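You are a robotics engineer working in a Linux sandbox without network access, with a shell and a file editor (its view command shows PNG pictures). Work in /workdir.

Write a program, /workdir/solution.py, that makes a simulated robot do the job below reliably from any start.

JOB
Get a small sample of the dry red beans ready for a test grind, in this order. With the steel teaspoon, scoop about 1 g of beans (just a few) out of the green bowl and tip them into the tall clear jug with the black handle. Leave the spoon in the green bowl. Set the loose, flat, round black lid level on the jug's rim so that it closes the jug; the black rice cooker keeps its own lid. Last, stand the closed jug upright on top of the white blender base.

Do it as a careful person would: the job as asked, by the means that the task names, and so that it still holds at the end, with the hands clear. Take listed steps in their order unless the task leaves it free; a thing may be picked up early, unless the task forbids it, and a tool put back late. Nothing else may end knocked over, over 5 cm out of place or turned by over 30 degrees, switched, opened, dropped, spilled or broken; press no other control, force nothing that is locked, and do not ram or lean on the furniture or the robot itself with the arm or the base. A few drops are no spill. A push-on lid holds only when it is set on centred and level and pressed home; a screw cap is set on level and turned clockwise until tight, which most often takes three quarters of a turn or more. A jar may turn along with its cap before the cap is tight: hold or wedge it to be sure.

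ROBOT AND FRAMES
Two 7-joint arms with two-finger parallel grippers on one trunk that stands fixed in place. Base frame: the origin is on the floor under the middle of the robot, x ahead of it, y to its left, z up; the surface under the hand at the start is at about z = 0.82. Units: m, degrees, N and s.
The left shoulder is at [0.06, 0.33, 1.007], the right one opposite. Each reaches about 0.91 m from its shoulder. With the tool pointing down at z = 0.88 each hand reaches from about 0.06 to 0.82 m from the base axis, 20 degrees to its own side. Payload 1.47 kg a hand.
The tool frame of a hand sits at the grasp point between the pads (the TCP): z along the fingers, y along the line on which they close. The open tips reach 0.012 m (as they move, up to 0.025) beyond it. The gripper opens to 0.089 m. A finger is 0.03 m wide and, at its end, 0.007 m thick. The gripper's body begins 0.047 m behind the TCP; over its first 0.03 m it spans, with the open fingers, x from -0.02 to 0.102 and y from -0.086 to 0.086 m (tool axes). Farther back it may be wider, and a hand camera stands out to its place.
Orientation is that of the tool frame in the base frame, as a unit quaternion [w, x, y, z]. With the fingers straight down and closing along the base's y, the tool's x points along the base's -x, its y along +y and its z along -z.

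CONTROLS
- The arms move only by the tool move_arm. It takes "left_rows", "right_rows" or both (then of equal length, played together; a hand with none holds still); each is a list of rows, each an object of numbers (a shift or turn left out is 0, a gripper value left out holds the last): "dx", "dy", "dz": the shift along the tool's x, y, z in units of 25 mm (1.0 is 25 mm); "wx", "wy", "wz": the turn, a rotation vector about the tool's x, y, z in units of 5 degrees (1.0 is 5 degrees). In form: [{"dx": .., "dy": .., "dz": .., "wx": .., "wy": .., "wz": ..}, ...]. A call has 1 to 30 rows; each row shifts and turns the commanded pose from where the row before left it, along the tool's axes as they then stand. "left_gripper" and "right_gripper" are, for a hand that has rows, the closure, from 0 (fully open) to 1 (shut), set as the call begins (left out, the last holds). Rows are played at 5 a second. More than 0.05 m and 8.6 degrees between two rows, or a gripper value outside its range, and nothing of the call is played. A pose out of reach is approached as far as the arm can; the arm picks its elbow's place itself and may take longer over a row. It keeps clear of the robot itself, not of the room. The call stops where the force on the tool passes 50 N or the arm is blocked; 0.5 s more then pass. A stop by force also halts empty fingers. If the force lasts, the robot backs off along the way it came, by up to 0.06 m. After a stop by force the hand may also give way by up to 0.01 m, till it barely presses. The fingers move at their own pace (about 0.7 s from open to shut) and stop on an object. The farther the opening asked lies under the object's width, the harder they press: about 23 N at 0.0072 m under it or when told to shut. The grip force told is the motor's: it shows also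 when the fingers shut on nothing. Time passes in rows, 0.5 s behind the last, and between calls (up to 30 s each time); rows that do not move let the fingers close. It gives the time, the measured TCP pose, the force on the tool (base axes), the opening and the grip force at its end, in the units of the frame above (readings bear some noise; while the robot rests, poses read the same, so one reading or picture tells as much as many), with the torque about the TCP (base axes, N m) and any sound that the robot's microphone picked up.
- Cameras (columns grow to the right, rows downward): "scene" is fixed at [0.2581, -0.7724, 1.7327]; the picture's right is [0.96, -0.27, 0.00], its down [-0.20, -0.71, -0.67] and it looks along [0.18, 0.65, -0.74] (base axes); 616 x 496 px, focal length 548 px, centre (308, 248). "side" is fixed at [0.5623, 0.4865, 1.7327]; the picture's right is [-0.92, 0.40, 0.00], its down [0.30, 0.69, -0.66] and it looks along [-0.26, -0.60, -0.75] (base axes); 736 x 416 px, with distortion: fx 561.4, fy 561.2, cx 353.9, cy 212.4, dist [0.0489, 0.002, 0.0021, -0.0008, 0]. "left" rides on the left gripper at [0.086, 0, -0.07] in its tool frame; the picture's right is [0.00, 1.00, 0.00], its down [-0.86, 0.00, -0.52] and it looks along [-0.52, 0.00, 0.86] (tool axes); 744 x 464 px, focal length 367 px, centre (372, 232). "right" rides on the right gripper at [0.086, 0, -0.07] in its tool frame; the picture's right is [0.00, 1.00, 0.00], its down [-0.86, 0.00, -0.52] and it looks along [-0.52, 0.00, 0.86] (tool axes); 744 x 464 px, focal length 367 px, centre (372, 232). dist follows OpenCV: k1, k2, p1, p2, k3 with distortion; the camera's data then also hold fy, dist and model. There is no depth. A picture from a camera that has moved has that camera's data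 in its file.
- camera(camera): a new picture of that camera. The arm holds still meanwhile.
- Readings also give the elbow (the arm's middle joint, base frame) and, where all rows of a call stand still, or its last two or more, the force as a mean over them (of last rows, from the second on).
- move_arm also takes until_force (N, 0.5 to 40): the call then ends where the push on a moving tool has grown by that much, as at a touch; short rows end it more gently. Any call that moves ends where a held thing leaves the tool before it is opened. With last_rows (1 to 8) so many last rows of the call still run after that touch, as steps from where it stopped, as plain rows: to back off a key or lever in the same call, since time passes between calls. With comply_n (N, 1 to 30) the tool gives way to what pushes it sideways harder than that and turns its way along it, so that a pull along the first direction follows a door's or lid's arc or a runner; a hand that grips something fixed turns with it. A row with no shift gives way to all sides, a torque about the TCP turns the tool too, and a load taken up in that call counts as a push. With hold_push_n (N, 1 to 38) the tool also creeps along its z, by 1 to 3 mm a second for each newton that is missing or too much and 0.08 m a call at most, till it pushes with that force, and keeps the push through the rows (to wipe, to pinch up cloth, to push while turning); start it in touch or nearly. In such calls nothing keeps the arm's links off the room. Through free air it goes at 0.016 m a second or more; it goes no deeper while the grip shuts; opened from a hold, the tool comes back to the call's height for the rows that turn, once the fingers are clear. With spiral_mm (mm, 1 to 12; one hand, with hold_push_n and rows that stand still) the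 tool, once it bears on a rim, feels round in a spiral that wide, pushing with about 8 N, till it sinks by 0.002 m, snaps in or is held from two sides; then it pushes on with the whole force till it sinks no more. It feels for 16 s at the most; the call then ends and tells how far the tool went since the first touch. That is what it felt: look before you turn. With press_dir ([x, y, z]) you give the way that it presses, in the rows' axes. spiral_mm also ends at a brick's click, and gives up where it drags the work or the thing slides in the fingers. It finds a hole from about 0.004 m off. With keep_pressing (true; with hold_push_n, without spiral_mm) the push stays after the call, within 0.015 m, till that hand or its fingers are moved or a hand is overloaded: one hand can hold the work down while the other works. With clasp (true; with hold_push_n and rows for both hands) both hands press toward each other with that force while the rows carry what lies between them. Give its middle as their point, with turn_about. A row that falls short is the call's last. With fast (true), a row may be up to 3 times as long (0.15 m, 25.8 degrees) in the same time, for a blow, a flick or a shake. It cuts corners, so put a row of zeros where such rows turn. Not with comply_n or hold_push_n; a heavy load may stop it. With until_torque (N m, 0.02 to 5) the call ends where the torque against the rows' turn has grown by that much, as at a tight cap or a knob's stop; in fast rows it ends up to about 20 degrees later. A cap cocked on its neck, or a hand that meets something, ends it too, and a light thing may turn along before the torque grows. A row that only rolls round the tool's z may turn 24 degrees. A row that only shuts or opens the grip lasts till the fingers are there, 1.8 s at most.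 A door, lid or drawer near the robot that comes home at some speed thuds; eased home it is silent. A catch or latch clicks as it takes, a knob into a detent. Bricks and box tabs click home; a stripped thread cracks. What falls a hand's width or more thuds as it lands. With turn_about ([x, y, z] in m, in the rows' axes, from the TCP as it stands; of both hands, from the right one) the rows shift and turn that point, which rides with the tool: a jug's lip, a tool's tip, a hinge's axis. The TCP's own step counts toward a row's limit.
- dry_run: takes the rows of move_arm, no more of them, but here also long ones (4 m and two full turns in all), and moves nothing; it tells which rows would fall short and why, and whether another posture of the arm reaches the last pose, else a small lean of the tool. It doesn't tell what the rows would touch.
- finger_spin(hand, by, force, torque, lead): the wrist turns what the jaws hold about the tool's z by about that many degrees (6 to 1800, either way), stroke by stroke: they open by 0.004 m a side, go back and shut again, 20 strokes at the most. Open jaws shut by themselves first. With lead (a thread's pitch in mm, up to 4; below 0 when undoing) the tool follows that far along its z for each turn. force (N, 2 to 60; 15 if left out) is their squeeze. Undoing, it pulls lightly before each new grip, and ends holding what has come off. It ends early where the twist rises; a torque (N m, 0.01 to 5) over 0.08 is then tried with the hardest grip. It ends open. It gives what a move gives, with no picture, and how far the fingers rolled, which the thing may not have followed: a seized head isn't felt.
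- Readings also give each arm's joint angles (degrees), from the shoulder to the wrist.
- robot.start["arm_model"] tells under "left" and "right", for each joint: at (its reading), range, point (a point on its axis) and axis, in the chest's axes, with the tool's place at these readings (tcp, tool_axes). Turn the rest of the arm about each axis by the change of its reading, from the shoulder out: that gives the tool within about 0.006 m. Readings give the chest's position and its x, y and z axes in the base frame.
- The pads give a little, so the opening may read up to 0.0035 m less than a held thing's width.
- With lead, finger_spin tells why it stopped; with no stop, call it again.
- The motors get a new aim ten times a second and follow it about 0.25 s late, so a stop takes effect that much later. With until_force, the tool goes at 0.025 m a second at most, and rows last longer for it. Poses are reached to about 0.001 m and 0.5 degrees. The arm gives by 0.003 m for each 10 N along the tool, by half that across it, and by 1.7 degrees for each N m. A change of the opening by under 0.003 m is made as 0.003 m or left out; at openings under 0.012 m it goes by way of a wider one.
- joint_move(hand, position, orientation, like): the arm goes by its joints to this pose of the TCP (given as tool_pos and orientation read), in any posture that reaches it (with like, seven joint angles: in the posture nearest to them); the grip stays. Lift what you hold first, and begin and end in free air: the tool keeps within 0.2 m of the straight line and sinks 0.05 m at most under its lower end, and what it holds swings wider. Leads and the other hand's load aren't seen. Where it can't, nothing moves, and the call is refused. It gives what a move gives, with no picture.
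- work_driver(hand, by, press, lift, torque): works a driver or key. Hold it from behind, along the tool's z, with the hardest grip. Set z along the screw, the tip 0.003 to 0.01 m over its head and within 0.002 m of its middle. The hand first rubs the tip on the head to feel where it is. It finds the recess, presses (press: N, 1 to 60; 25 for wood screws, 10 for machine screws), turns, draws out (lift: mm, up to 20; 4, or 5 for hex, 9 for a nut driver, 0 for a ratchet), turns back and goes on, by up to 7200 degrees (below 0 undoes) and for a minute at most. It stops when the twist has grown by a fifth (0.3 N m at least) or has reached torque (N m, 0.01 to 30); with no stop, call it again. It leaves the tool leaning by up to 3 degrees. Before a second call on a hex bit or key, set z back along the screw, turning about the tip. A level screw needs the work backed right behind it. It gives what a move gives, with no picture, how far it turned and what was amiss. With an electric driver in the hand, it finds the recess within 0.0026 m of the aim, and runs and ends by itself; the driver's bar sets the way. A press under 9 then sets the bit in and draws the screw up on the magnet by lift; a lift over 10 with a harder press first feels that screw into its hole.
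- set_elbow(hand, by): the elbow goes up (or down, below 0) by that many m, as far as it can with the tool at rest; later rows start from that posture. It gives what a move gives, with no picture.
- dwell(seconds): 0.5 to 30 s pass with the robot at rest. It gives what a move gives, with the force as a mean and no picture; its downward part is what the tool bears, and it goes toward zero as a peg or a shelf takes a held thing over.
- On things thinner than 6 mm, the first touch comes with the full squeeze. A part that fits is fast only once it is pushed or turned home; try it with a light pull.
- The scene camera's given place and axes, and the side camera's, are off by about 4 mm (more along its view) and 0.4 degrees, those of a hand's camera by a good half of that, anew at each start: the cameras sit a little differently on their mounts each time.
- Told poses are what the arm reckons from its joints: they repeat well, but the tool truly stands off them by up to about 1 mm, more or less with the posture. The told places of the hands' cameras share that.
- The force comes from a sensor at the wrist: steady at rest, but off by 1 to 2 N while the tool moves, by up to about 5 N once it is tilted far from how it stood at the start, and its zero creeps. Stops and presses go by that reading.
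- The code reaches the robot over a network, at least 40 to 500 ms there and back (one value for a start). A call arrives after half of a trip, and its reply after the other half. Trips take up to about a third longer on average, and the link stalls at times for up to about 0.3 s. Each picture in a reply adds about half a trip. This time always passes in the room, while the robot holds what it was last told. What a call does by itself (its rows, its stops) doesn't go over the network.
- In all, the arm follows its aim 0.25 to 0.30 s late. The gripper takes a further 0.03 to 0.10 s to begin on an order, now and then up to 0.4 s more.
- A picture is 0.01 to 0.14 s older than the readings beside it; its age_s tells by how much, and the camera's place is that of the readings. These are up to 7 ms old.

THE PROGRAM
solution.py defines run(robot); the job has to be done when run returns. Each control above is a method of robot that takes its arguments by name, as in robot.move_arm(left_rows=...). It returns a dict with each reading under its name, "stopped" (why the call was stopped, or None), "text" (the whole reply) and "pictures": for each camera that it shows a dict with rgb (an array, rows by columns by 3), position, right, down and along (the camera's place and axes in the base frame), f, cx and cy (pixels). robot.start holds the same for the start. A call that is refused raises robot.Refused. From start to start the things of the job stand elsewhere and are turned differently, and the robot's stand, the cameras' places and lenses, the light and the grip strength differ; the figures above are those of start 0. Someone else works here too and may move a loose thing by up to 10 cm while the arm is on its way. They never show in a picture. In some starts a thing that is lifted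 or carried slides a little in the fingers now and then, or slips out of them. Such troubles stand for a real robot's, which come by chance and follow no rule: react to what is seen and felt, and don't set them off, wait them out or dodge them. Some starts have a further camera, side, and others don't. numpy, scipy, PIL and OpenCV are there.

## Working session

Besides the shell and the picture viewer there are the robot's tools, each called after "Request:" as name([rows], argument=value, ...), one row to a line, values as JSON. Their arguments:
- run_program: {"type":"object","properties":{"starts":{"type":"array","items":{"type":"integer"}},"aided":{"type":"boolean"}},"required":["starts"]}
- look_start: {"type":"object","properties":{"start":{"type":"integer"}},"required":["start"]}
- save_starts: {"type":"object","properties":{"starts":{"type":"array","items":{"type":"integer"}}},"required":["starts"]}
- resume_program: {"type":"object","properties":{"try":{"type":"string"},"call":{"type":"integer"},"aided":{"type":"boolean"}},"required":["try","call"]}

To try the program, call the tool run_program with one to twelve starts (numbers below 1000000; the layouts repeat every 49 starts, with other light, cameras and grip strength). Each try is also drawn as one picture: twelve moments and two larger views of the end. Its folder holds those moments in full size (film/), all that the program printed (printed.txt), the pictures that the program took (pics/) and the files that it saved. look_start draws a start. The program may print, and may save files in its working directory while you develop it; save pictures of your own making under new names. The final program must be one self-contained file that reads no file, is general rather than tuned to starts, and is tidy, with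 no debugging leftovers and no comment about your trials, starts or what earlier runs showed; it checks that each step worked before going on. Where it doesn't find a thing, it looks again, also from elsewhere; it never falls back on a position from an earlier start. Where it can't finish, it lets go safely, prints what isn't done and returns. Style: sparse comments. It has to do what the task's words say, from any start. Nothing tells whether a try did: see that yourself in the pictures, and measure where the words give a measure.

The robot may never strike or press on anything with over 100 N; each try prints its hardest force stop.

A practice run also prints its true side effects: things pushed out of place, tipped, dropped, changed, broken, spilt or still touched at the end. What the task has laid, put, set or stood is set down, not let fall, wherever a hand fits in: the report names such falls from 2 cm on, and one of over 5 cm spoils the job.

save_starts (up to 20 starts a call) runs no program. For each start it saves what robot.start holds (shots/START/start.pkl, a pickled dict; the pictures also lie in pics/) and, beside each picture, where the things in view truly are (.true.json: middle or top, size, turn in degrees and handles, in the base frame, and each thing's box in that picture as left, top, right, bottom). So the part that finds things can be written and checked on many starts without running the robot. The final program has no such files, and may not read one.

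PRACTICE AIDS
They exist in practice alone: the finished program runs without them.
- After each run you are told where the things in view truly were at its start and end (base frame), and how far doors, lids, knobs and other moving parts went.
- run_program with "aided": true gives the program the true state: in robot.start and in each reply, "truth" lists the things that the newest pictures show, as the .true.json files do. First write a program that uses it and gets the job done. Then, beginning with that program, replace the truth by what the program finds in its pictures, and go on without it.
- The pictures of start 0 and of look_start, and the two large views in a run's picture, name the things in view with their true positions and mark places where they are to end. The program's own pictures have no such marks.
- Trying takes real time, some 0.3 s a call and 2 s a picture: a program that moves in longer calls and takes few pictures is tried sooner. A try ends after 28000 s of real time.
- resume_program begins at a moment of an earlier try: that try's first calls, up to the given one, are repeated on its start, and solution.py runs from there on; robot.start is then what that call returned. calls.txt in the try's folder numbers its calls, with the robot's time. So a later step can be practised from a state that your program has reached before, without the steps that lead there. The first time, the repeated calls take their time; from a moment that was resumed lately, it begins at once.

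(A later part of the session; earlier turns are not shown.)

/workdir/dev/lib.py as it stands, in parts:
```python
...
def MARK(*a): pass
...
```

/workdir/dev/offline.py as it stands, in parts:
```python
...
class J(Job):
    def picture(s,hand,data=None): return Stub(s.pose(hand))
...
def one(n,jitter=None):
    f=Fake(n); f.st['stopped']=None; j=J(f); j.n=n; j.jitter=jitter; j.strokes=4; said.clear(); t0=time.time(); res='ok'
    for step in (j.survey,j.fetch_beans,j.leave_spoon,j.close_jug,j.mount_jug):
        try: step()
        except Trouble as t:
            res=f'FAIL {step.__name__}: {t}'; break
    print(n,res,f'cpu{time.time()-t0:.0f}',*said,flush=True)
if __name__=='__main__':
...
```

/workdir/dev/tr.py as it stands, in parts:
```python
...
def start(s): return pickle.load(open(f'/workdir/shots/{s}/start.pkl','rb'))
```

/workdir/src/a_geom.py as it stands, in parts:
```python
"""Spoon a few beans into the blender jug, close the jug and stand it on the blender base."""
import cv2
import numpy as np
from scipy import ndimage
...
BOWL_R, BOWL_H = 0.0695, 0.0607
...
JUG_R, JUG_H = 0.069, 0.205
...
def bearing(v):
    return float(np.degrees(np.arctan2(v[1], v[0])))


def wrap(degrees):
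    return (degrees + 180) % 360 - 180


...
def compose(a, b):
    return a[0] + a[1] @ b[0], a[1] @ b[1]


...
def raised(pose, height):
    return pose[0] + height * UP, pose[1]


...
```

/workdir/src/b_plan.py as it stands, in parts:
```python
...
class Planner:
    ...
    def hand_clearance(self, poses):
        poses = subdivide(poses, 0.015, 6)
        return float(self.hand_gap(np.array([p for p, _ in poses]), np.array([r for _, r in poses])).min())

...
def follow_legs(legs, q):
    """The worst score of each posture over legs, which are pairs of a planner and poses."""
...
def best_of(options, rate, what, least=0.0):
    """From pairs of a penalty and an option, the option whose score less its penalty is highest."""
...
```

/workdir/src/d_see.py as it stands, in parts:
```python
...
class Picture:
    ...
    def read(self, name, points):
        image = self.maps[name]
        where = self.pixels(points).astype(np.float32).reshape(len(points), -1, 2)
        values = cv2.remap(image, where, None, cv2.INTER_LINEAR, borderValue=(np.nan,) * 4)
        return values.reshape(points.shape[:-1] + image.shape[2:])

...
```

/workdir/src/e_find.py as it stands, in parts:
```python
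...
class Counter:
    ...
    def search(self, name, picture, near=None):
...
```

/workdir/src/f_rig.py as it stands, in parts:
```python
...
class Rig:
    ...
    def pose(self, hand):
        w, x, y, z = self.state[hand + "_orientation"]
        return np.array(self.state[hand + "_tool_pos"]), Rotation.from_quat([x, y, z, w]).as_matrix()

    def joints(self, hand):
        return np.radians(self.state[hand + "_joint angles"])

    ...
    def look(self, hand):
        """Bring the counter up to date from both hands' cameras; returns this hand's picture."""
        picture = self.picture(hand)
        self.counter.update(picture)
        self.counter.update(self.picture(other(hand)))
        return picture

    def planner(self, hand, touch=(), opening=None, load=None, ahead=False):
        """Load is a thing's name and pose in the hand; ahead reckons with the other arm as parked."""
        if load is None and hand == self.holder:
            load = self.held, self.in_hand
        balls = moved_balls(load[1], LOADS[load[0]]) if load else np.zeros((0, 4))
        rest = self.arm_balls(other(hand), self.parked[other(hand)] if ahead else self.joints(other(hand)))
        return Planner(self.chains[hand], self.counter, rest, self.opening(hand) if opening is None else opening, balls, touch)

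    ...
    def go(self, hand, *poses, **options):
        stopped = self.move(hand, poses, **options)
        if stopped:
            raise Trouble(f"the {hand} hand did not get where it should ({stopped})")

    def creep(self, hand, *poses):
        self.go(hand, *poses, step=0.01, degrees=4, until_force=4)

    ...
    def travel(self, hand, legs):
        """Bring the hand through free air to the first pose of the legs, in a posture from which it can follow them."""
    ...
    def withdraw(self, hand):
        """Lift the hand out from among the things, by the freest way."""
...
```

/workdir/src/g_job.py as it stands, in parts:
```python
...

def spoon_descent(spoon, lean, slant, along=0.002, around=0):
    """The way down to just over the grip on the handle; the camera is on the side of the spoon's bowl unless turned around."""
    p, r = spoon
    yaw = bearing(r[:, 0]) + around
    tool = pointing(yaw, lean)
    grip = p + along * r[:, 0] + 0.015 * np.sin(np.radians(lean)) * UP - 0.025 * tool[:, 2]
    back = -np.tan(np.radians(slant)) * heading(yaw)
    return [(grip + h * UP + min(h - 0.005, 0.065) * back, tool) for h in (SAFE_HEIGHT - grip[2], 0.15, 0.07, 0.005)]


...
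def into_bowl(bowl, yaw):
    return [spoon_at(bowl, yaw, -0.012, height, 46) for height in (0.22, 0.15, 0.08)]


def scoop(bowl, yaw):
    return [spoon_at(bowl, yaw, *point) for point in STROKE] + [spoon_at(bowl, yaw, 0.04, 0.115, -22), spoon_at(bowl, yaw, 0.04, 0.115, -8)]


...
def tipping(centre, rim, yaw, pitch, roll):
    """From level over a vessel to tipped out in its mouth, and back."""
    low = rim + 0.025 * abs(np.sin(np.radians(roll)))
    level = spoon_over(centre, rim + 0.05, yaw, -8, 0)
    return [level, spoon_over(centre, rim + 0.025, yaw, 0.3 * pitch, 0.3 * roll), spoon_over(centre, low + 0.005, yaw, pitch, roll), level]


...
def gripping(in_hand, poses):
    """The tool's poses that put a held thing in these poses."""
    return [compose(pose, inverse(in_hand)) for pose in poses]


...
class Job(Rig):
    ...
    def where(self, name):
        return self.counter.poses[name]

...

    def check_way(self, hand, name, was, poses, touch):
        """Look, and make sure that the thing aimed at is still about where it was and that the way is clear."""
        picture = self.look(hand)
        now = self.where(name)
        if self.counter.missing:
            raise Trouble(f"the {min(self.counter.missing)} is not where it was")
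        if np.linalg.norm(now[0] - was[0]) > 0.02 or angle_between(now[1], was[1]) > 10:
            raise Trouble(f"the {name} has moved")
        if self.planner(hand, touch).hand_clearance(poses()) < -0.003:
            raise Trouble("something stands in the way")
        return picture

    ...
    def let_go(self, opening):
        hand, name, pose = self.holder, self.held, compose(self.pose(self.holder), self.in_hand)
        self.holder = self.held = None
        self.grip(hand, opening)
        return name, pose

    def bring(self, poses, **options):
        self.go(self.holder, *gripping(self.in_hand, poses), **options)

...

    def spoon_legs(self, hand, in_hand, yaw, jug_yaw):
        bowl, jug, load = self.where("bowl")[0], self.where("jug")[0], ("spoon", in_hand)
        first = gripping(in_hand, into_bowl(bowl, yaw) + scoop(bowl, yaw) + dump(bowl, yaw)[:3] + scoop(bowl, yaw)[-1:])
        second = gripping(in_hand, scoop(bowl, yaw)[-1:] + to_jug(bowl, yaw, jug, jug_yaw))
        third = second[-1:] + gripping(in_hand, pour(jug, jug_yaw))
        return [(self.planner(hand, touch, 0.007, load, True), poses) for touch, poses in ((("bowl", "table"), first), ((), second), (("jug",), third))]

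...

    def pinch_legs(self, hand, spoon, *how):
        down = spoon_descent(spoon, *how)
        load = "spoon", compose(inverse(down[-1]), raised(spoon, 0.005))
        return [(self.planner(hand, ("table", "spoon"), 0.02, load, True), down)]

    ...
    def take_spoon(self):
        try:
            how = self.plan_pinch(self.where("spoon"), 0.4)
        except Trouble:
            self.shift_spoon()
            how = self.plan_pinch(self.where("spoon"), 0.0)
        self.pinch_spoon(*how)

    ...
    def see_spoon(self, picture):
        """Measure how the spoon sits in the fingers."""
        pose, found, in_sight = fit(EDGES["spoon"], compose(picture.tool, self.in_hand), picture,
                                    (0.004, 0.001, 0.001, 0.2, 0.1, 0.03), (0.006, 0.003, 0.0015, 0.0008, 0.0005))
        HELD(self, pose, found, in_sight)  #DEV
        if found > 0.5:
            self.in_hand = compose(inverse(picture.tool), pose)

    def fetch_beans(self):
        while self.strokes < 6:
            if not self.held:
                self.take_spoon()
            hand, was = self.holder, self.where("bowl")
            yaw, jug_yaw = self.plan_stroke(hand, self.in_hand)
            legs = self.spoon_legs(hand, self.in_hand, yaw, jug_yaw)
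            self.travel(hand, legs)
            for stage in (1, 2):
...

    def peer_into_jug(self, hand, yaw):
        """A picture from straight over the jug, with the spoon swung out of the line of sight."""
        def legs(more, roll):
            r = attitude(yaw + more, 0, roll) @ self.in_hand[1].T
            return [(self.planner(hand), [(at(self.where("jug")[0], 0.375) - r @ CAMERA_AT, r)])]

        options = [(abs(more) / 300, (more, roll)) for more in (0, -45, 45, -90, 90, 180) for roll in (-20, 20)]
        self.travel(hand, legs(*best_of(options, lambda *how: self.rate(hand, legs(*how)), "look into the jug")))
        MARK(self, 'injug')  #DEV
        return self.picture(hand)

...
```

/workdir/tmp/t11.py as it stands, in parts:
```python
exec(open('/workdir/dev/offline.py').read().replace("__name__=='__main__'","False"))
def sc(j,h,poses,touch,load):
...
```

```bash
cd /workdir && python3 - <<'E'
s=open('src/g_job.py').read()
s=s.replace('''

def spoon_descent(''','''TIPPINGS = [(yaw, *angles) for yaw in range(-180, 180, 30) for angles in ((35, 85), (35, -85), (72, 0))]


def spoon_descent(''',1)
a=s.index('    def spoon_legs'); b=s.index('    def pinch_legs')
s=s[:a]+'''    def spoon_leg(self, hand, in_hand, touch, poses):
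        return [(self.planner(hand, touch, 0.007, ("spoon", in_hand), True), gripping(in_hand, poses))]

    def stroke_leg(self, hand, in_hand, yaw):
        bowl = self.where("bowl")[0]
        return self.spoon_leg(hand, in_hand, ("bowl", "table"), into_bowl(bowl, yaw) + scoop(bowl, yaw))

    def delivery_legs(self, hand, in_hand, start, tip):
        way = tipping(self.where("jug")[0], JUG_H, *tip)
        lifted = raised(start, max(way[0][0][2] - start[0][2], 0.001))
        return self.spoon_leg(hand, in_hand, (), [start, lifted, way[0]]) + self.spoon_leg(hand, in_hand, ("jug",), way)

    def plan_stroke(self, hand, in_hand):
        """The legs of a stroke, if may be through beans that the last ones left alone, from which the jug can be reached."""
        bowl, jug = self.where("bowl")[0], self.where("jug")[0]
        now = bearing((self.pose(hand)[1] @ in_hand[1])[:, 0]) if self.yaws else 0.0
        worn = lambda yaw: sum(0.3 * 0.6 ** k for k, old in enumerate(self.yaws[::-1]) if abs(wrap(yaw - old)) < 25)
        stroke = functools.cache(lambda yaw: self.rate(hand, self.stroke_leg(hand, in_hand, yaw)))
        tipped = functools.cache(lambda tip: self.rate(hand, self.spoon_leg(hand, in_hand, ("jug",), tipping(jug, JUG_H, *tip))))
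        legs = lambda yaw, tip: self.stroke_leg(hand, in_hand, yaw) + self.delivery_legs(hand, in_hand, scoop(bowl, yaw)[-1], tip)
        options = [(worn(yaw) + abs(wrap(yaw - now)) / 600 + abs(wrap(tip[0] - yaw)) / 700, (yaw, tip))
                   for yaw in range(-180, 180, 30) for tip in TIPPINGS if abs(wrap(tip[0] - yaw)) <= 120]
        rate = lambda yaw, tip: -1 if stroke(yaw) <= 0 or tipped(tip) < 0.2 else self.rate(hand, legs(yaw, tip))
        yaw, tip = best_of(options, rate, "scoop and tip the beans")
        return yaw, legs(yaw, tip)

'''+s[b:]
a=s.index('    def fetch_beans'); b=s.index('    def peer_into_jug')
s=s[:a]+'''    def take_stroke(self):
        hand, was = self.holder, self.where("bowl")
        yaw, legs = self.plan_stroke(hand, self.in_hand)
        way = lambda: self.stroke_leg(hand, self.in_hand, yaw)[0][1]
        self.travel(hand, legs)
        for stage in (1, 2):
            self.check_way(hand, "bowl", was, lambda: way()[stage - 1:], ("bowl", "table"))
            self.creep(hand, way()[stage])
        self.see_spoon(self.check_way(hand, "bowl", was, lambda: way()[2:], ("bowl", "table")))
        self.strokes += 1
        self.yaws.append(yaw)
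        self.go(hand, way()[3], step=0.02)
        self.go(hand, *way()[4:-2], step=0.005, degrees=2.5)
        MARK(self, 'raw')  #DEV
        self.picture(hand)  #DEV
        self.go(hand, *way()[-2:], step=0.01, degrees=3)
        MARK(self, 'count')  #DEV
        self.picture(hand)

    def tip_back(self):
        hand, now, bowl = self.holder, self.held_pose(), self.where("bowl")[0]
        way = lambda height, tip: tipping(bowl, height, *tip)
        options = [(abs(wrap(tip[0] - bearing(now[1][:, 0]))) / 500 + 3 * (height - BOWL_H), (height, tip)) for tip in TIPPINGS for height in (BOWL_H, 0.1, 0.14)]
        rate = lambda *how: self.rate_from_here(hand, self.spoon_leg(hand, self.in_hand, ("bowl",), [now] + way(*how)))
        poses = way(*best_of(options, rate, "tip the beans back"))
        self.bring(poses[:3], step=0.015, degrees=6)
        self.bring(poses[3:])
        self.withdraw(hand)

    def plan_delivery(self):
        hand, now = self.holder, self.held_pose()
        options = [(abs(wrap(tip[0] - bearing(now[1][:, 0]))) / 500, (tip,)) for tip in TIPPINGS]
        tip, = best_of(options, lambda tip: self.rate_from_here(hand, self.delivery_legs(hand, self.in_hand, now, tip)), "tip the beans into the jug")
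        return tip, self.delivery_legs(hand, self.in_hand, now, tip)[0][1]

    def deliver(self):
        hand = self.holder
        self.look(hand)
        self.go(hand, self.plan_delivery()[1][1], step=0.015)
        self.look(hand)
        was = self.where("jug")
        tip, way = self.plan_delivery()
        self.go(hand, *way[1:], step=0.012, degrees=3)
        MARK(self, 'over')  #DEV
        self.check_way(hand, "jug", was, lambda: [self.pose(hand)], ())
        poses = tipping(self.where("jug")[0], JUG_H, *tip)
        self.bring(poses[:3], step=0.01, degrees=5)
        MARK(self, 'tipped')  #DEV
        self.picture(hand)
        self.bring(poses[3:])
        self.peer_into_jug(hand, tip[0])

    def fetch_beans(self):
        while self.strokes < 5:
            if not self.held:
                self.take_spoon()
            self.take_stroke()
            if self.strokes in (1, 5):
                self.deliver()
            else:
                self.tip_back()

'''+s[b:]
s=s.replace('''    def check_way(''','''    def rate_from_here(self, hand, legs):
        room = min(planner.hand_clearance(poses) for planner, poses in legs) / 0.015
        return room if room <= 0 else min(room, follow_legs(legs, self.joints(hand)[None])[0])

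    def held_pose(self):
        return compose(self.pose(self.holder), self.in_hand)

    def check_way(''')
s=s.replace("self.holder, self.held, compose(self.pose(self.holder), self.in_hand)","self.holder, self.held, self.held_pose()")
open('src/g_job.py','w').write(s)
s=open('src/a_geom.py').read()
s=s.replace('import cv2\n','import functools\n\nimport cv2\n')
open('src/a_geom.py','w').write(s)
s=open('dev/offline.py').read()
s=s.replace("j.strokes=4","j.strokes=3").replace("    print(n,res,f'cpu{time.time()-t0:.0f}',*said,flush=True)","    import re\n    sc=lambda w:float(re.search(r'[-0-9.]+$',w).group())\n    print(n,res,f'cpu{time.time()-t0:.0f}',*[w.replace('array([','').replace(',0.82])','') for w in said if sc(w)<0.35 or w[:4]=='reac' or os.environ.get('ALL')],flush=True)")
open('dev/offline.py','w').write(s)
E
export OMP_NUM_THREADS=1 OPENBLAS_NUM_THREADS=1; (timeout 570 python3 dev/offline.py $(seq 0 24) > tmp/a.txt 2>&1 &  timeout 570 python3 dev/offline.py $(seq 25 48) > tmp/b.txt 2>&1; wait); cat tmp/a.txt tmp/b.txt
```

```text
0 ok cpu4 reac(L,15,0,0.002,180)0.65
1 ok cpu7 take(L,35,35)0.19
2 ok cpu11 reac(L,25,25,-0.025,0)0.13
3 ok cpu23 tip(0.0607,(0,35,85))0.33 scoo(-60,(-60,35,85))0.33
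4 ok cpu4
5 ok cpu8 tip(0.1,(-60,35,85))-0.16 scoo(30,(30,35,-85))0.33
6 ok cpu6
7 ok cpu6
8 ok cpu10 tip(0.1,(-60,35,85))0.18
9 ok cpu5
10 ok cpu15 put(R,1,20,43,0)0.21
11 FAIL mount_jug: no clear way to put the jug on the base cpu15
12 ok cpu6
13 ok cpu13
14 ok cpu16
15 ok cpu4 reac(L,25,25,-0.025,0)0.6
16 ok cpu4
17 FAIL close_jug: no clear way to put the lid on the jug cpu8
18 FAIL mount_jug: no clear way to put the jug on the base cpu12
19 ok cpu4 reac(L,15,0,-0.025,0)0.62
20 FAIL close_jug: no clear way to put the lid on the jug cpu9
21 ok cpu9
22 ok cpu4 take(R,12,0)0.33
23 ok cpu9
24 ok cpu3
25 ok cpu6
26 ok cpu9
27 ok cpu6
28 ok cpu12 scoo(30,(30,35,-85))0.03
29 FAIL mount_jug: no clear way to put the jug on the base cpu7
30 ok cpu8
31 ok cpu6
32 ok cpu5 take(L,12,0)0.23
33 ok cpu4
34 ok cpu16
35 ok cpu4
36 ok cpu13
37 ok cpu11 scoo(30,(30,72,0))0.33 tip(0.14,(-60,35,85))0.23
38 ok cpu5
39 ok cpu11 scoo(30,(30,72,0))0.27 tip(0.14,(-60,35,85))0.23
40 ok cpu4
41 ok cpu4 reac(L,15,0,0.002,180)0.65
42 ok cpu6 scoo(0,(0,35,85))0.3
43 ok cpu6
44 ok cpu15
45 ok cpu9
46 ok cpu6
47 ok cpu3
48 ok cpu8
```

```bash
cd /workdir && ls && wc -l src/*.py dev/*.py && cat build.sh && cat src/a_geom.py
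```

```text
__pycache__
build.sh
dev
pics
runs
shots
solution.py
src
start0
tmp
   119 src/a_geom.py
   235 src/b_plan.py
   207 src/d_see.py
   155 src/e_find.py
   167 src/f_rig.py
   521 src/g_job.py
    95 dev/base.py
    28 dev/common.py
    26 dev/e1.py
    39 dev/e2.py
    73 dev/e3.py
    51 dev/e4.py
    37 dev/e5.py
    34 dev/e6.py
    63 dev/e7.py
    57 dev/e8.py
    27 dev/fake.py
    26 dev/kin.py
    47 dev/lib.py
    41 dev/log.py
    43 dev/log2.py
    16 dev/mont.py
    33 dev/offline.py
     2 dev/pic0.py
    24 dev/simple.py
     7 dev/tr.py
    43 dev/util.py
  2216 total
#!/bin/bash
# ./build.sh -> dev build with logging; ./build.sh final -> tidy build
cd /workdir
if [ "$1" = final ]; then cat src/*.py | grep -v '#DEV$' > solution.py; else cat src/*.py dev/log2.py "$@" > solution.py; fi
python3 -m py_compile solution.py && wc -l solution.py
"""Spoon a few beans into the blender jug, close the jug and stand it on the blender base."""
import functools

import cv2
import numpy as np
from scipy import ndimage
from scipy.optimize import least_squares
from scipy.spatial.transform import Rotation

HANDS = ("left", "right")
UP = np.array([0.0, 0.0, 1.0])
TABLE = 0.82
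CUPBOARD_DEPTH, CUPBOARD_UNDERSIDE = 0.32, 1.42
SAFE_HEIGHT = TABLE + 0.27
CAMERA_AT = np.array([0.086, 0.0, -0.07])
CAMERA_AXES = np.array([[0.0, -0.8563, -0.5165], [1.0, 0.0, 0.0], [0.0, -0.5165, 0.8563]])

# Sizes in m. Round things are rings of (radius, height); the spoon is (length, half width, height) as it lies.
BOWL_R, BOWL_H = 0.0695, 0.0607
BOWL_SHAPE = [(0.036, 0.0), (0.057, 0.02), (0.062, 0.03), (0.065, 0.04), (BOWL_R, BOWL_H)]
JUG_R, JUG_H = 0.069, 0.205
RIM, CONE, COLLAR = (0.0683, JUG_H), (0.029, 0.028), (0.05, 0.0)
HANDLE_R, HANDLE_BAR = 0.108, 0.0081
HANDLE_LINE = [(0.078, 0.182), (0.095, 0.18), (0.105, 0.173), (HANDLE_R, 0.162), (HANDLE_R, 0.105), (0.103, 0.093), (0.075, 0.079)]
JUG_POSTS = [(0, JUG_R, 0.1, JUG_H), (0, 0.06, 0, 0.1), (HANDLE_R, 0.009, 0.085, 0.188), (0.078, 0.01, 0.068, 0.191), (0.094, 0.01, 0.075, 0.191)]
LID_R, LID_H, KNOB_R, LID_SEAT = 0.0733, 0.039, 0.026, 0.193
LID_SHAPE = [(LID_R, 0.0205), (KNOB_R, LID_H)]
BASE_R, BASE_H, DRIVE = 0.085, 0.150, (0.014, 0.15)
BASE_SHAPE = [(0.0843, 0.012), (0.082, 0.06), (0.065, 0.14), (0.055, BASE_H)]
SPOON_SHAPE = [(-0.069, 0.002, 0.004), (-0.065, 0.0045, 0.003), (-0.05, 0.0048, 0.002), (-0.02, 0.0036, 0.006), (0.018, 0.0021, 0.0115),
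               (0.024, 0.0028, 0.0115), (0.028, 0.008, 0.0105), (0.035, 0.0128, 0.009), (0.044, 0.0145, 0.0085),
               (0.054, 0.013, 0.0085), (0.063, 0.009, 0.0085), (0.069, 0.003, 0.0085)]
SPOON_TIP, SPOON_HOLLOW = np.array([0.069, 0.0, 0.0075]), np.array([0.048, 0.0, 0.0085])
MUGS, MUG_R, MUG_H = ("yellow", "blue", "red"), 0.039, 0.095
MUG_HANDLE = [(0.048, 0.078), (0.068, 0.072), (0.073, 0.055), (0.066, 0.035), (0.048, 0.025)]
COOKER_R, COOKER_H = 0.12, 0.20
COOKER_SHAPE = [(COOKER_R, 0.015), (COOKER_R, 0.185)]


class Trouble(Exception):
    """A step did not work out."""


# ---------------------------------------------------------------- geometry

def unit(v):
    v = np.asarray(v, float)
    return v / np.linalg.norm(v)


def turn(axis, degrees):
    return Rotation.from_rotvec(unit(axis) * np.radians(degrees)).as_matrix()


def heading(degrees):
    a = np.radians(degrees)
    return np.stack([np.cos(a), np.sin(a), np.zeros_like(a)], -1)


def bearing(v):
    return float(np.degrees(np.arctan2(v[1], v[0])))


def wrap(degrees):
    return (degrees + 180) % 360 - 180


def at(xy, height):
    return np.array([xy[0], xy[1], TABLE + height])


def attitude(yaw, pitch=0.0, roll=0.0):
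    """Axes with x toward yaw, dipped by pitch and rolled about itself."""
    return turn(UP, yaw) @ turn([0, 1, 0], pitch) @ turn([1, 0, 0], roll)


def pointing(yaw, lean=0.0):
    """Fingers down, the camera on the side of yaw, the fingers swung by lean toward yaw."""
    return attitude(yaw, -lean) @ np.diag([1.0, -1.0, -1.0])


def angle_between(a, b):
    return float(np.degrees(Rotation.from_matrix(a.T @ b).magnitude()))


def subdivide(poses, step, degrees):
    out = [poses[0]]
    for (p0, r0), (p1, r1) in zip(poses, poses[1:]):
        w = Rotation.from_matrix(r0.T @ r1).as_rotvec()
        n = int(max(np.linalg.norm(p1 - p0) / step, np.degrees(np.linalg.norm(w)) / degrees) - 1e-6) + 1
        out += [(p0 + t * (p1 - p0), r0 @ Rotation.from_rotvec(t * w).as_matrix()) for t in np.arange(1, n + 1) / n]
    return out


def finger_tip(opening):
    return 0.025 - 1.65 * opening ** 2


def compose(a, b):
    return a[0] + a[1] @ b[0], a[1] @ b[1]


def inverse(pose):
    return -pose[1].T @ pose[0], pose[1].T


def moved_balls(pose, balls):
    balls = np.asarray(balls)
    return np.c_[pose[0] + balls[:, :3] @ pose[1].T, balls[:, 3]]


def raised(pose, height):
    return pose[0] + height * UP, pose[1]


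def backed(pose, distance):
    return pose[0] - distance * pose[1][:, 2], pose[1]
```

```bash
cd /workdir && cat src/b_plan.py
```

```text
# ---------------------------------------------------------------- arm model and collisions

class Chain:
    """Kinematics of one arm, for many postures at once."""

    def __init__(self, model, chest):
        self.zero = np.radians(model["at"])
        self.low, self.high = np.radians(model["range"]).T
        self.points = np.array(model["point"]) + chest
        self.axes = np.array([unit(a) for a in model["axis"]])
        self.cross = np.array([np.cross(np.eye(3), a) for a in self.axes])
        self.tcp = np.array(model["tcp"]) + chest
        self.tool = Rotation.from_matrix(np.array(model["tool_axes"]).T).as_matrix()

    def forward(self, q):
        n = len(q)
        rot, shift = np.tile(np.eye(3), (n, 1, 1)), np.zeros((n, 3))
        points, axes = np.empty((n, 7, 3)), np.empty((n, 7, 3))
        for i, k in enumerate(self.cross):
            points[:, i], axes[:, i] = rot @ self.points[i] + shift, rot @ self.axes[i]
            a = (q[:, i] - self.zero[i])[:, None, None]
            rot = rot @ (np.eye(3) + np.sin(a) * k + (1 - np.cos(a)) * (k @ k))
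            shift = points[:, i] - rot @ self.points[i]
        return rot @ self.tcp + shift, rot @ self.tool, points, axes

    def solve(self, q, pose, steps):
        """Least-motion steps toward a pose, as the arm itself takes them."""
        for _ in range(steps):
            tcp, rot, points, axes = self.forward(q)
            miss = np.c_[pose[0] - tcp, 0.3 * Rotation.from_matrix(pose[1] @ rot.transpose(0, 2, 1)).as_rotvec()]
            jac = np.concatenate([np.cross(axes, tcp[:, None] - points), 0.3 * axes], 2)
            dq = (jac @ np.linalg.solve(jac.transpose(0, 2, 1) @ jac + 1e-5 * np.eye(6), miss[..., None]))[..., 0]
            q = np.clip(q + dq / np.maximum(1, np.abs(dq).max(1, keepdims=True) / 0.4), self.low, self.high)
        return q, np.linalg.norm(miss, axis=1)

    def balls(self, q):
        """Balls round the links (4 of the upper arm, 3 of the elbow, 8 of forearm and wrist), and the tool's pose."""
        tcp, rot, points, axes = self.forward(q)
        shoulder, upper, elbow, wrist = points[:, 0], points[:, 2], points[:, 3], points[:, 4]
        fore = wrist + axes[:, 4] * np.sum((elbow - wrist) * axes[:, 4], 1, keepdims=True)
        centres = [shoulder + t * (upper - shoulder) for t in (0.0, 0.3, 0.6, 0.9)]
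        centres += [elbow + 0.04 * axes[:, 3], elbow - 0.04 * axes[:, 3], fore]
        centres += [fore + t * (wrist - fore) for t in (0.25, 0.5, 0.75, 1.0)]
        centres += [wrist + 0.055 * axes[:, 5], wrist - 0.055 * axes[:, 5]]
        centres += [tcp - d * rot[:, :, 2] for d in (0.255, 0.21)]
        radii = [0.085, 0.075, 0.06, 0.055, 0.06, 0.06, 0.06, 0.055, 0.06, 0.07, 0.05, 0.042, 0.042, 0.045, 0.043]
        return np.stack(centres, 1), np.array(radii), tcp, rot


def hand_balls(opening):
    """Rows of x, y, z, radius in the tool frame; the first FINGER_BALLS are the fingers."""
    tip = 0.016 - 1.4 * opening ** 2
    sides = (-1, 1)
    balls = [(x, s * (opening / 2 + 0.006), tip - d, 0.008) for s in sides for x in (-0.008, 0.008) for d in (0, 0.016, 0.032)]
    for s in sides:
        balls += [(0, s * (0.02 + 0.5 * opening), -0.03 - 0.2 * opening, 0.015),
                  (0, s * (0.04 + 0.39 * opening), -0.047 - 0.25 * opening, 0.015),
                  (0.012, s * 0.04, -0.061, 0.014), (-0.012, s * 0.04, -0.061, 0.014),
                  (0, s * 0.025, -0.075, 0.029), (0, s * 0.022, -0.105, 0.033), (0, s * 0.013, -0.135, 0.038)]
    balls += [(0, 0, -0.074, 0.029), (-0.042, 0, -0.103, 0.026), (0.094, 0, -0.085, 0.022),
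              (0.066, 0, -0.106, 0.011), (0.048, 0, -0.12, 0.012), (0, 0, -0.168, 0.052)]
    return np.array(balls)


FINGER_BALLS = 12
AMPLE = 0.7


def post_gap(centres, radii, posts):
    """Least distance from each set of balls to upright cylinders."""
    if not len(posts):
        return np.ones(centres.shape[:-2])
    posts = np.asarray(posts, np.float32)
    c = centres[..., None, :].astype(np.float32)
    out = np.hypot(c[..., 0] - posts[:, 0], c[..., 1] - posts[:, 1]) - posts[:, 2]
    over = np.maximum(c[..., 2] - posts[:, 4], posts[:, 3] - c[..., 2])
    gap = np.hypot(np.maximum(out, 0), np.maximum(over, 0)) + np.minimum(np.maximum(out, over), 0)
    return (gap.min(-1) - radii).min(-1)


def cupboard_gap(centres, radii, wall):
    ahead, under = wall - CUPBOARD_DEPTH - centres[..., 0], CUPBOARD_UNDERSIDE - centres[..., 2]
    gap = np.hypot(np.maximum(ahead, 0), np.maximum(under, 0)) + np.minimum(np.maximum(ahead, under), 0)
    return (gap - radii).min(-1)


def ball_gap(a, ra, b, rb):
    square = np.sum(a * a, -1)[..., :, None] + np.sum(b * b, -1)[..., None, :] - 2 * a @ np.swapaxes(b, -1, -2)
    return (np.sqrt(np.maximum(square, 0)) - ra[:, None] - rb).min((-1, -2))


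def placed(balls, tcp, rot):
    return tcp[:, None] + balls[:, :3] @ rot.transpose(0, 2, 1)


class Planner:
    """Judges and finds postures and ways for one arm. Scores are margins: 1 is ample, under 0 a collision."""

    STAND = [[0.06, 0.33, 0.065, 0.7, 1.0], [0.06, -0.33, 0.065, 0.7, 1.0], [-0.02, 0.0, 0.035, 0.7, 2.0]]

    def __init__(self, chain, counter, other, opening, load, touch):
        self.chain, self.other, self.wall = chain, (other[:, :3], other[:, 3]), counter.wall
        things = counter.posts()
        self.posts = [p for posts in things.values() for p in posts]
        self.untouched = [p for name, posts in things.items() if name not in touch for p in posts]
        self.hand = hand_balls(opening)
        self.tips = np.r_[self.hand[:FINGER_BALLS], load]
        self.hand = self.hand[FINGER_BALLS:]
        self.on_table = "table" in touch

    def hand_gap(self, tcp, rot):
        body, tips = placed(self.hand, tcp, rot), placed(self.tips, tcp, rot)
        gaps = [post_gap(body, self.hand[:, 3], self.posts), post_gap(tips, self.tips[:, 3], self.untouched),
                (body[..., 2] - self.hand[:, 3]).min(-1) - TABLE]
        if not self.on_table:
            gaps.append((tips[..., 2] - self.tips[:, 3]).min(-1) - TABLE)
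        return np.min(gaps, 0)

    def hand_clearance(self, poses):
        poses = subdivide(poses, 0.015, 6)
        return float(self.hand_gap(np.array([p for p, _ in poses]), np.array([r for _, r in poses])).min())

    def arm_score(self, q):
        centres, radii, tcp, rot = self.chain.balls(q)
        coarse = np.r_[self.hand[[-1, -4, -5, -6]], [[0, 0, -0.09, 0.06], [0, 0, -0.04, 0.06]], self.tips[::3]]
        hand = placed(coarse, tcp, rot)
        far, far_r = np.concatenate([centres[:, 8:], hand], 1), np.r_[radii[8:], coarse[:, 3]]
        every, every_r = np.concatenate([centres, hand], 1), np.r_[radii, coarse[:, 3]]
        room = np.min([post_gap(centres[:, 2:], radii[2:], self.posts), cupboard_gap(every, every_r, self.wall),
                       (self.wall - 0.02 - every[..., 0] - every_r).min(-1),
                       (centres[:, 4:10, 2] - radii[4:10]).min(-1) - 0.96,
                       (centres[:, 10:, 2] - radii[10:]).min(-1) - TABLE - 0.02], 0)
        robot = np.min([post_gap(far, far_r, self.STAND), post_gap(centres[:, 2:8], radii[2:8], self.STAND[2:]),
                        ball_gap(far, far_r, centres[:, :3], radii[:3]) + 0.01,
                        ball_gap(hand, coarse[:, 3], centres[:, 3:9], radii[3:9]) + 0.01,
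                        ball_gap(every, every_r, *self.other) - 0.02], 0)
        limits = np.degrees(np.minimum(q - self.chain.low, self.chain.high - q)).min(1)
        return np.min([room / 0.04, robot / 0.04, (limits - 4) / 16], 0)

    def follow(self, q, poses):
        """Postures after following poses by rows, and the worst score on the way."""
        worst = np.minimum(self.arm_score(q), 1.0)
        q = q.copy()
        for pose in subdivide(poses, 0.04, 9)[1:]:
            live = np.flatnonzero(worst > -1)
            if not len(live):
                break
            after, miss = self.chain.solve(q[live], pose, 4)
            jerk = np.degrees(np.abs(after - q[live])).max(1)
            worst[live] = np.min([worst[live], self.arm_score(after), (32 - jerk) / 12, 1.1 - miss / 0.001], 0)
            q[live] = after
        return q, worst

    def postures(self, pose, now, count=60):
        rng = np.random.default_rng(0)
        seeds = rng.uniform([-30, -60, -60, 30, -120, -20, -170], [120, 60, 60, 150, 120, 160, 170], (count, 7))
        q, miss = self.chain.solve(np.r_[[now], np.radians(seeds)], pose, 24)
        q = q[miss < 5e-4]
        return q[self.arm_score(q) > 0] if len(q) else q

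    def line_score(self, a, b, samples=16):
        """Score of straight joint moves from postures a to postures b."""
        a, b = np.broadcast_arrays(np.atleast_2d(a), np.atleast_2d(b))
        t = np.linspace(0, 1, samples)[:, None]
        q = (a[:, None] + t * (b - a)[:, None]).reshape(-1, 7)
        tcp, rot = self.chain.forward(q)[:2]
        score = np.minimum(self.arm_score(q), self.hand_gap(tcp, rot) / 0.04).reshape(-1, samples)
        # an end that is already tight may be left or reached, as long as the way only gets freer
        allowed = np.minimum(score[:, :1] + 3 * t.T, score[:, -1:] + 3 * (1 - t.T))
        score = np.where(score >= allowed - 0.02, np.maximum(score, 0.6), score)
        tcp = tcp.reshape(-1, samples, 3)
        stray = np.linalg.norm(tcp - tcp[:, :1] - t * (tcp[:, -1:] - tcp[:, :1]), axis=2).max(1)
        sag = np.minimum(tcp[:, 0, 2], tcp[:, -1, 2]) - tcp[..., 2].min(1)
        return np.min([score.min(1), 0.5 + (0.17 - stray) / 0.02, 0.5 + (0.035 - sag) / 0.01], 0)

    def route(self, start, goal):
        """Postures to pass on the way to goal, or None."""
        if self.line_score(start, goal, 40)[0] >= 0.5:
            return [goal]
        rng = np.random.default_rng(1)
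        length = lambda a, b: np.abs(a - b).max(-1) + 0.3 * np.abs(a - b).mean(-1)
        for spread in (0.25, 0.5, 0.8):
            via = start + rng.uniform(0.1, 0.9, (400, 1)) * (goal - start) + rng.normal(0, spread, (400, 7))
            via = np.clip(via, self.chain.low, self.chain.high)
            via = via[(self.arm_score(via) > 0.7) & (self.hand_gap(*self.chain.forward(via)[:2]) > 0.05)][:120]
            if not len(via):
                continue
            first, last = via[self.line_score(start, via) >= 0.5], via[self.line_score(via, goal) >= 0.5]
            ways = [[v] for v in first if (v == last).all(1).any()]
            ways += [[a, b] for a in first[:15] for b in last[:15]]
            ways.sort(key=lambda w: len(w) * 0.7 + sum(map(length, [start] + w, w + [goal])))
            for way in ways[:80]:
                if self.line_score([start] + way, way + [goal], 40).min() >= 0.45:
                    return way + [goal]
        return None


def follow_legs(legs, q):
    """The worst score of each posture over legs, which are pairs of a planner and poses."""
    worst = np.ones(len(q))
    for planner, poses in legs:
        live = worst > -1
        if live.any():
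            q = q.copy()
            q[live], scores = planner.follow(q[live], poses)
            worst[live] = np.minimum(worst[live], scores)
    return worst


def best_posture(legs, now):
    """The posture at the first pose from which the legs are best followed, and its score."""
    room = min(planner.hand_clearance(poses) for planner, poses in legs) / 0.015
    q = legs[0][0].postures(legs[0][1][0], now) if room > 0 else []
    if not len(q):
        return None, -1.0
    worst = follow_legs(legs, q)
    best = np.argmax(np.minimum(worst, 0.8) - 0.06 * np.abs(q - now).max(1) - 0.05 * np.abs(q[:, 2]) + (worst > 0))
    return q[best], min(room, float(worst[best]))


def best_of(options, rate, what, least=0.0):
    """From pairs of a penalty and an option, the option whose score less its penalty is highest."""
    best, best_score = None, -np.inf
    for penalty, option in sorted(options, key=lambda pair: pair[0]):
        if AMPLE - penalty <= best_score:
            break
        score = min(rate(*option), AMPLE)
        if score > least and score - penalty > best_score:
            best, best_score = option, score - penalty
    if best is None:
        raise Trouble(f"no clear way to {what}")
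    SAY('   best', what, best, round(best_score, 2))  #DEV
    return best
```

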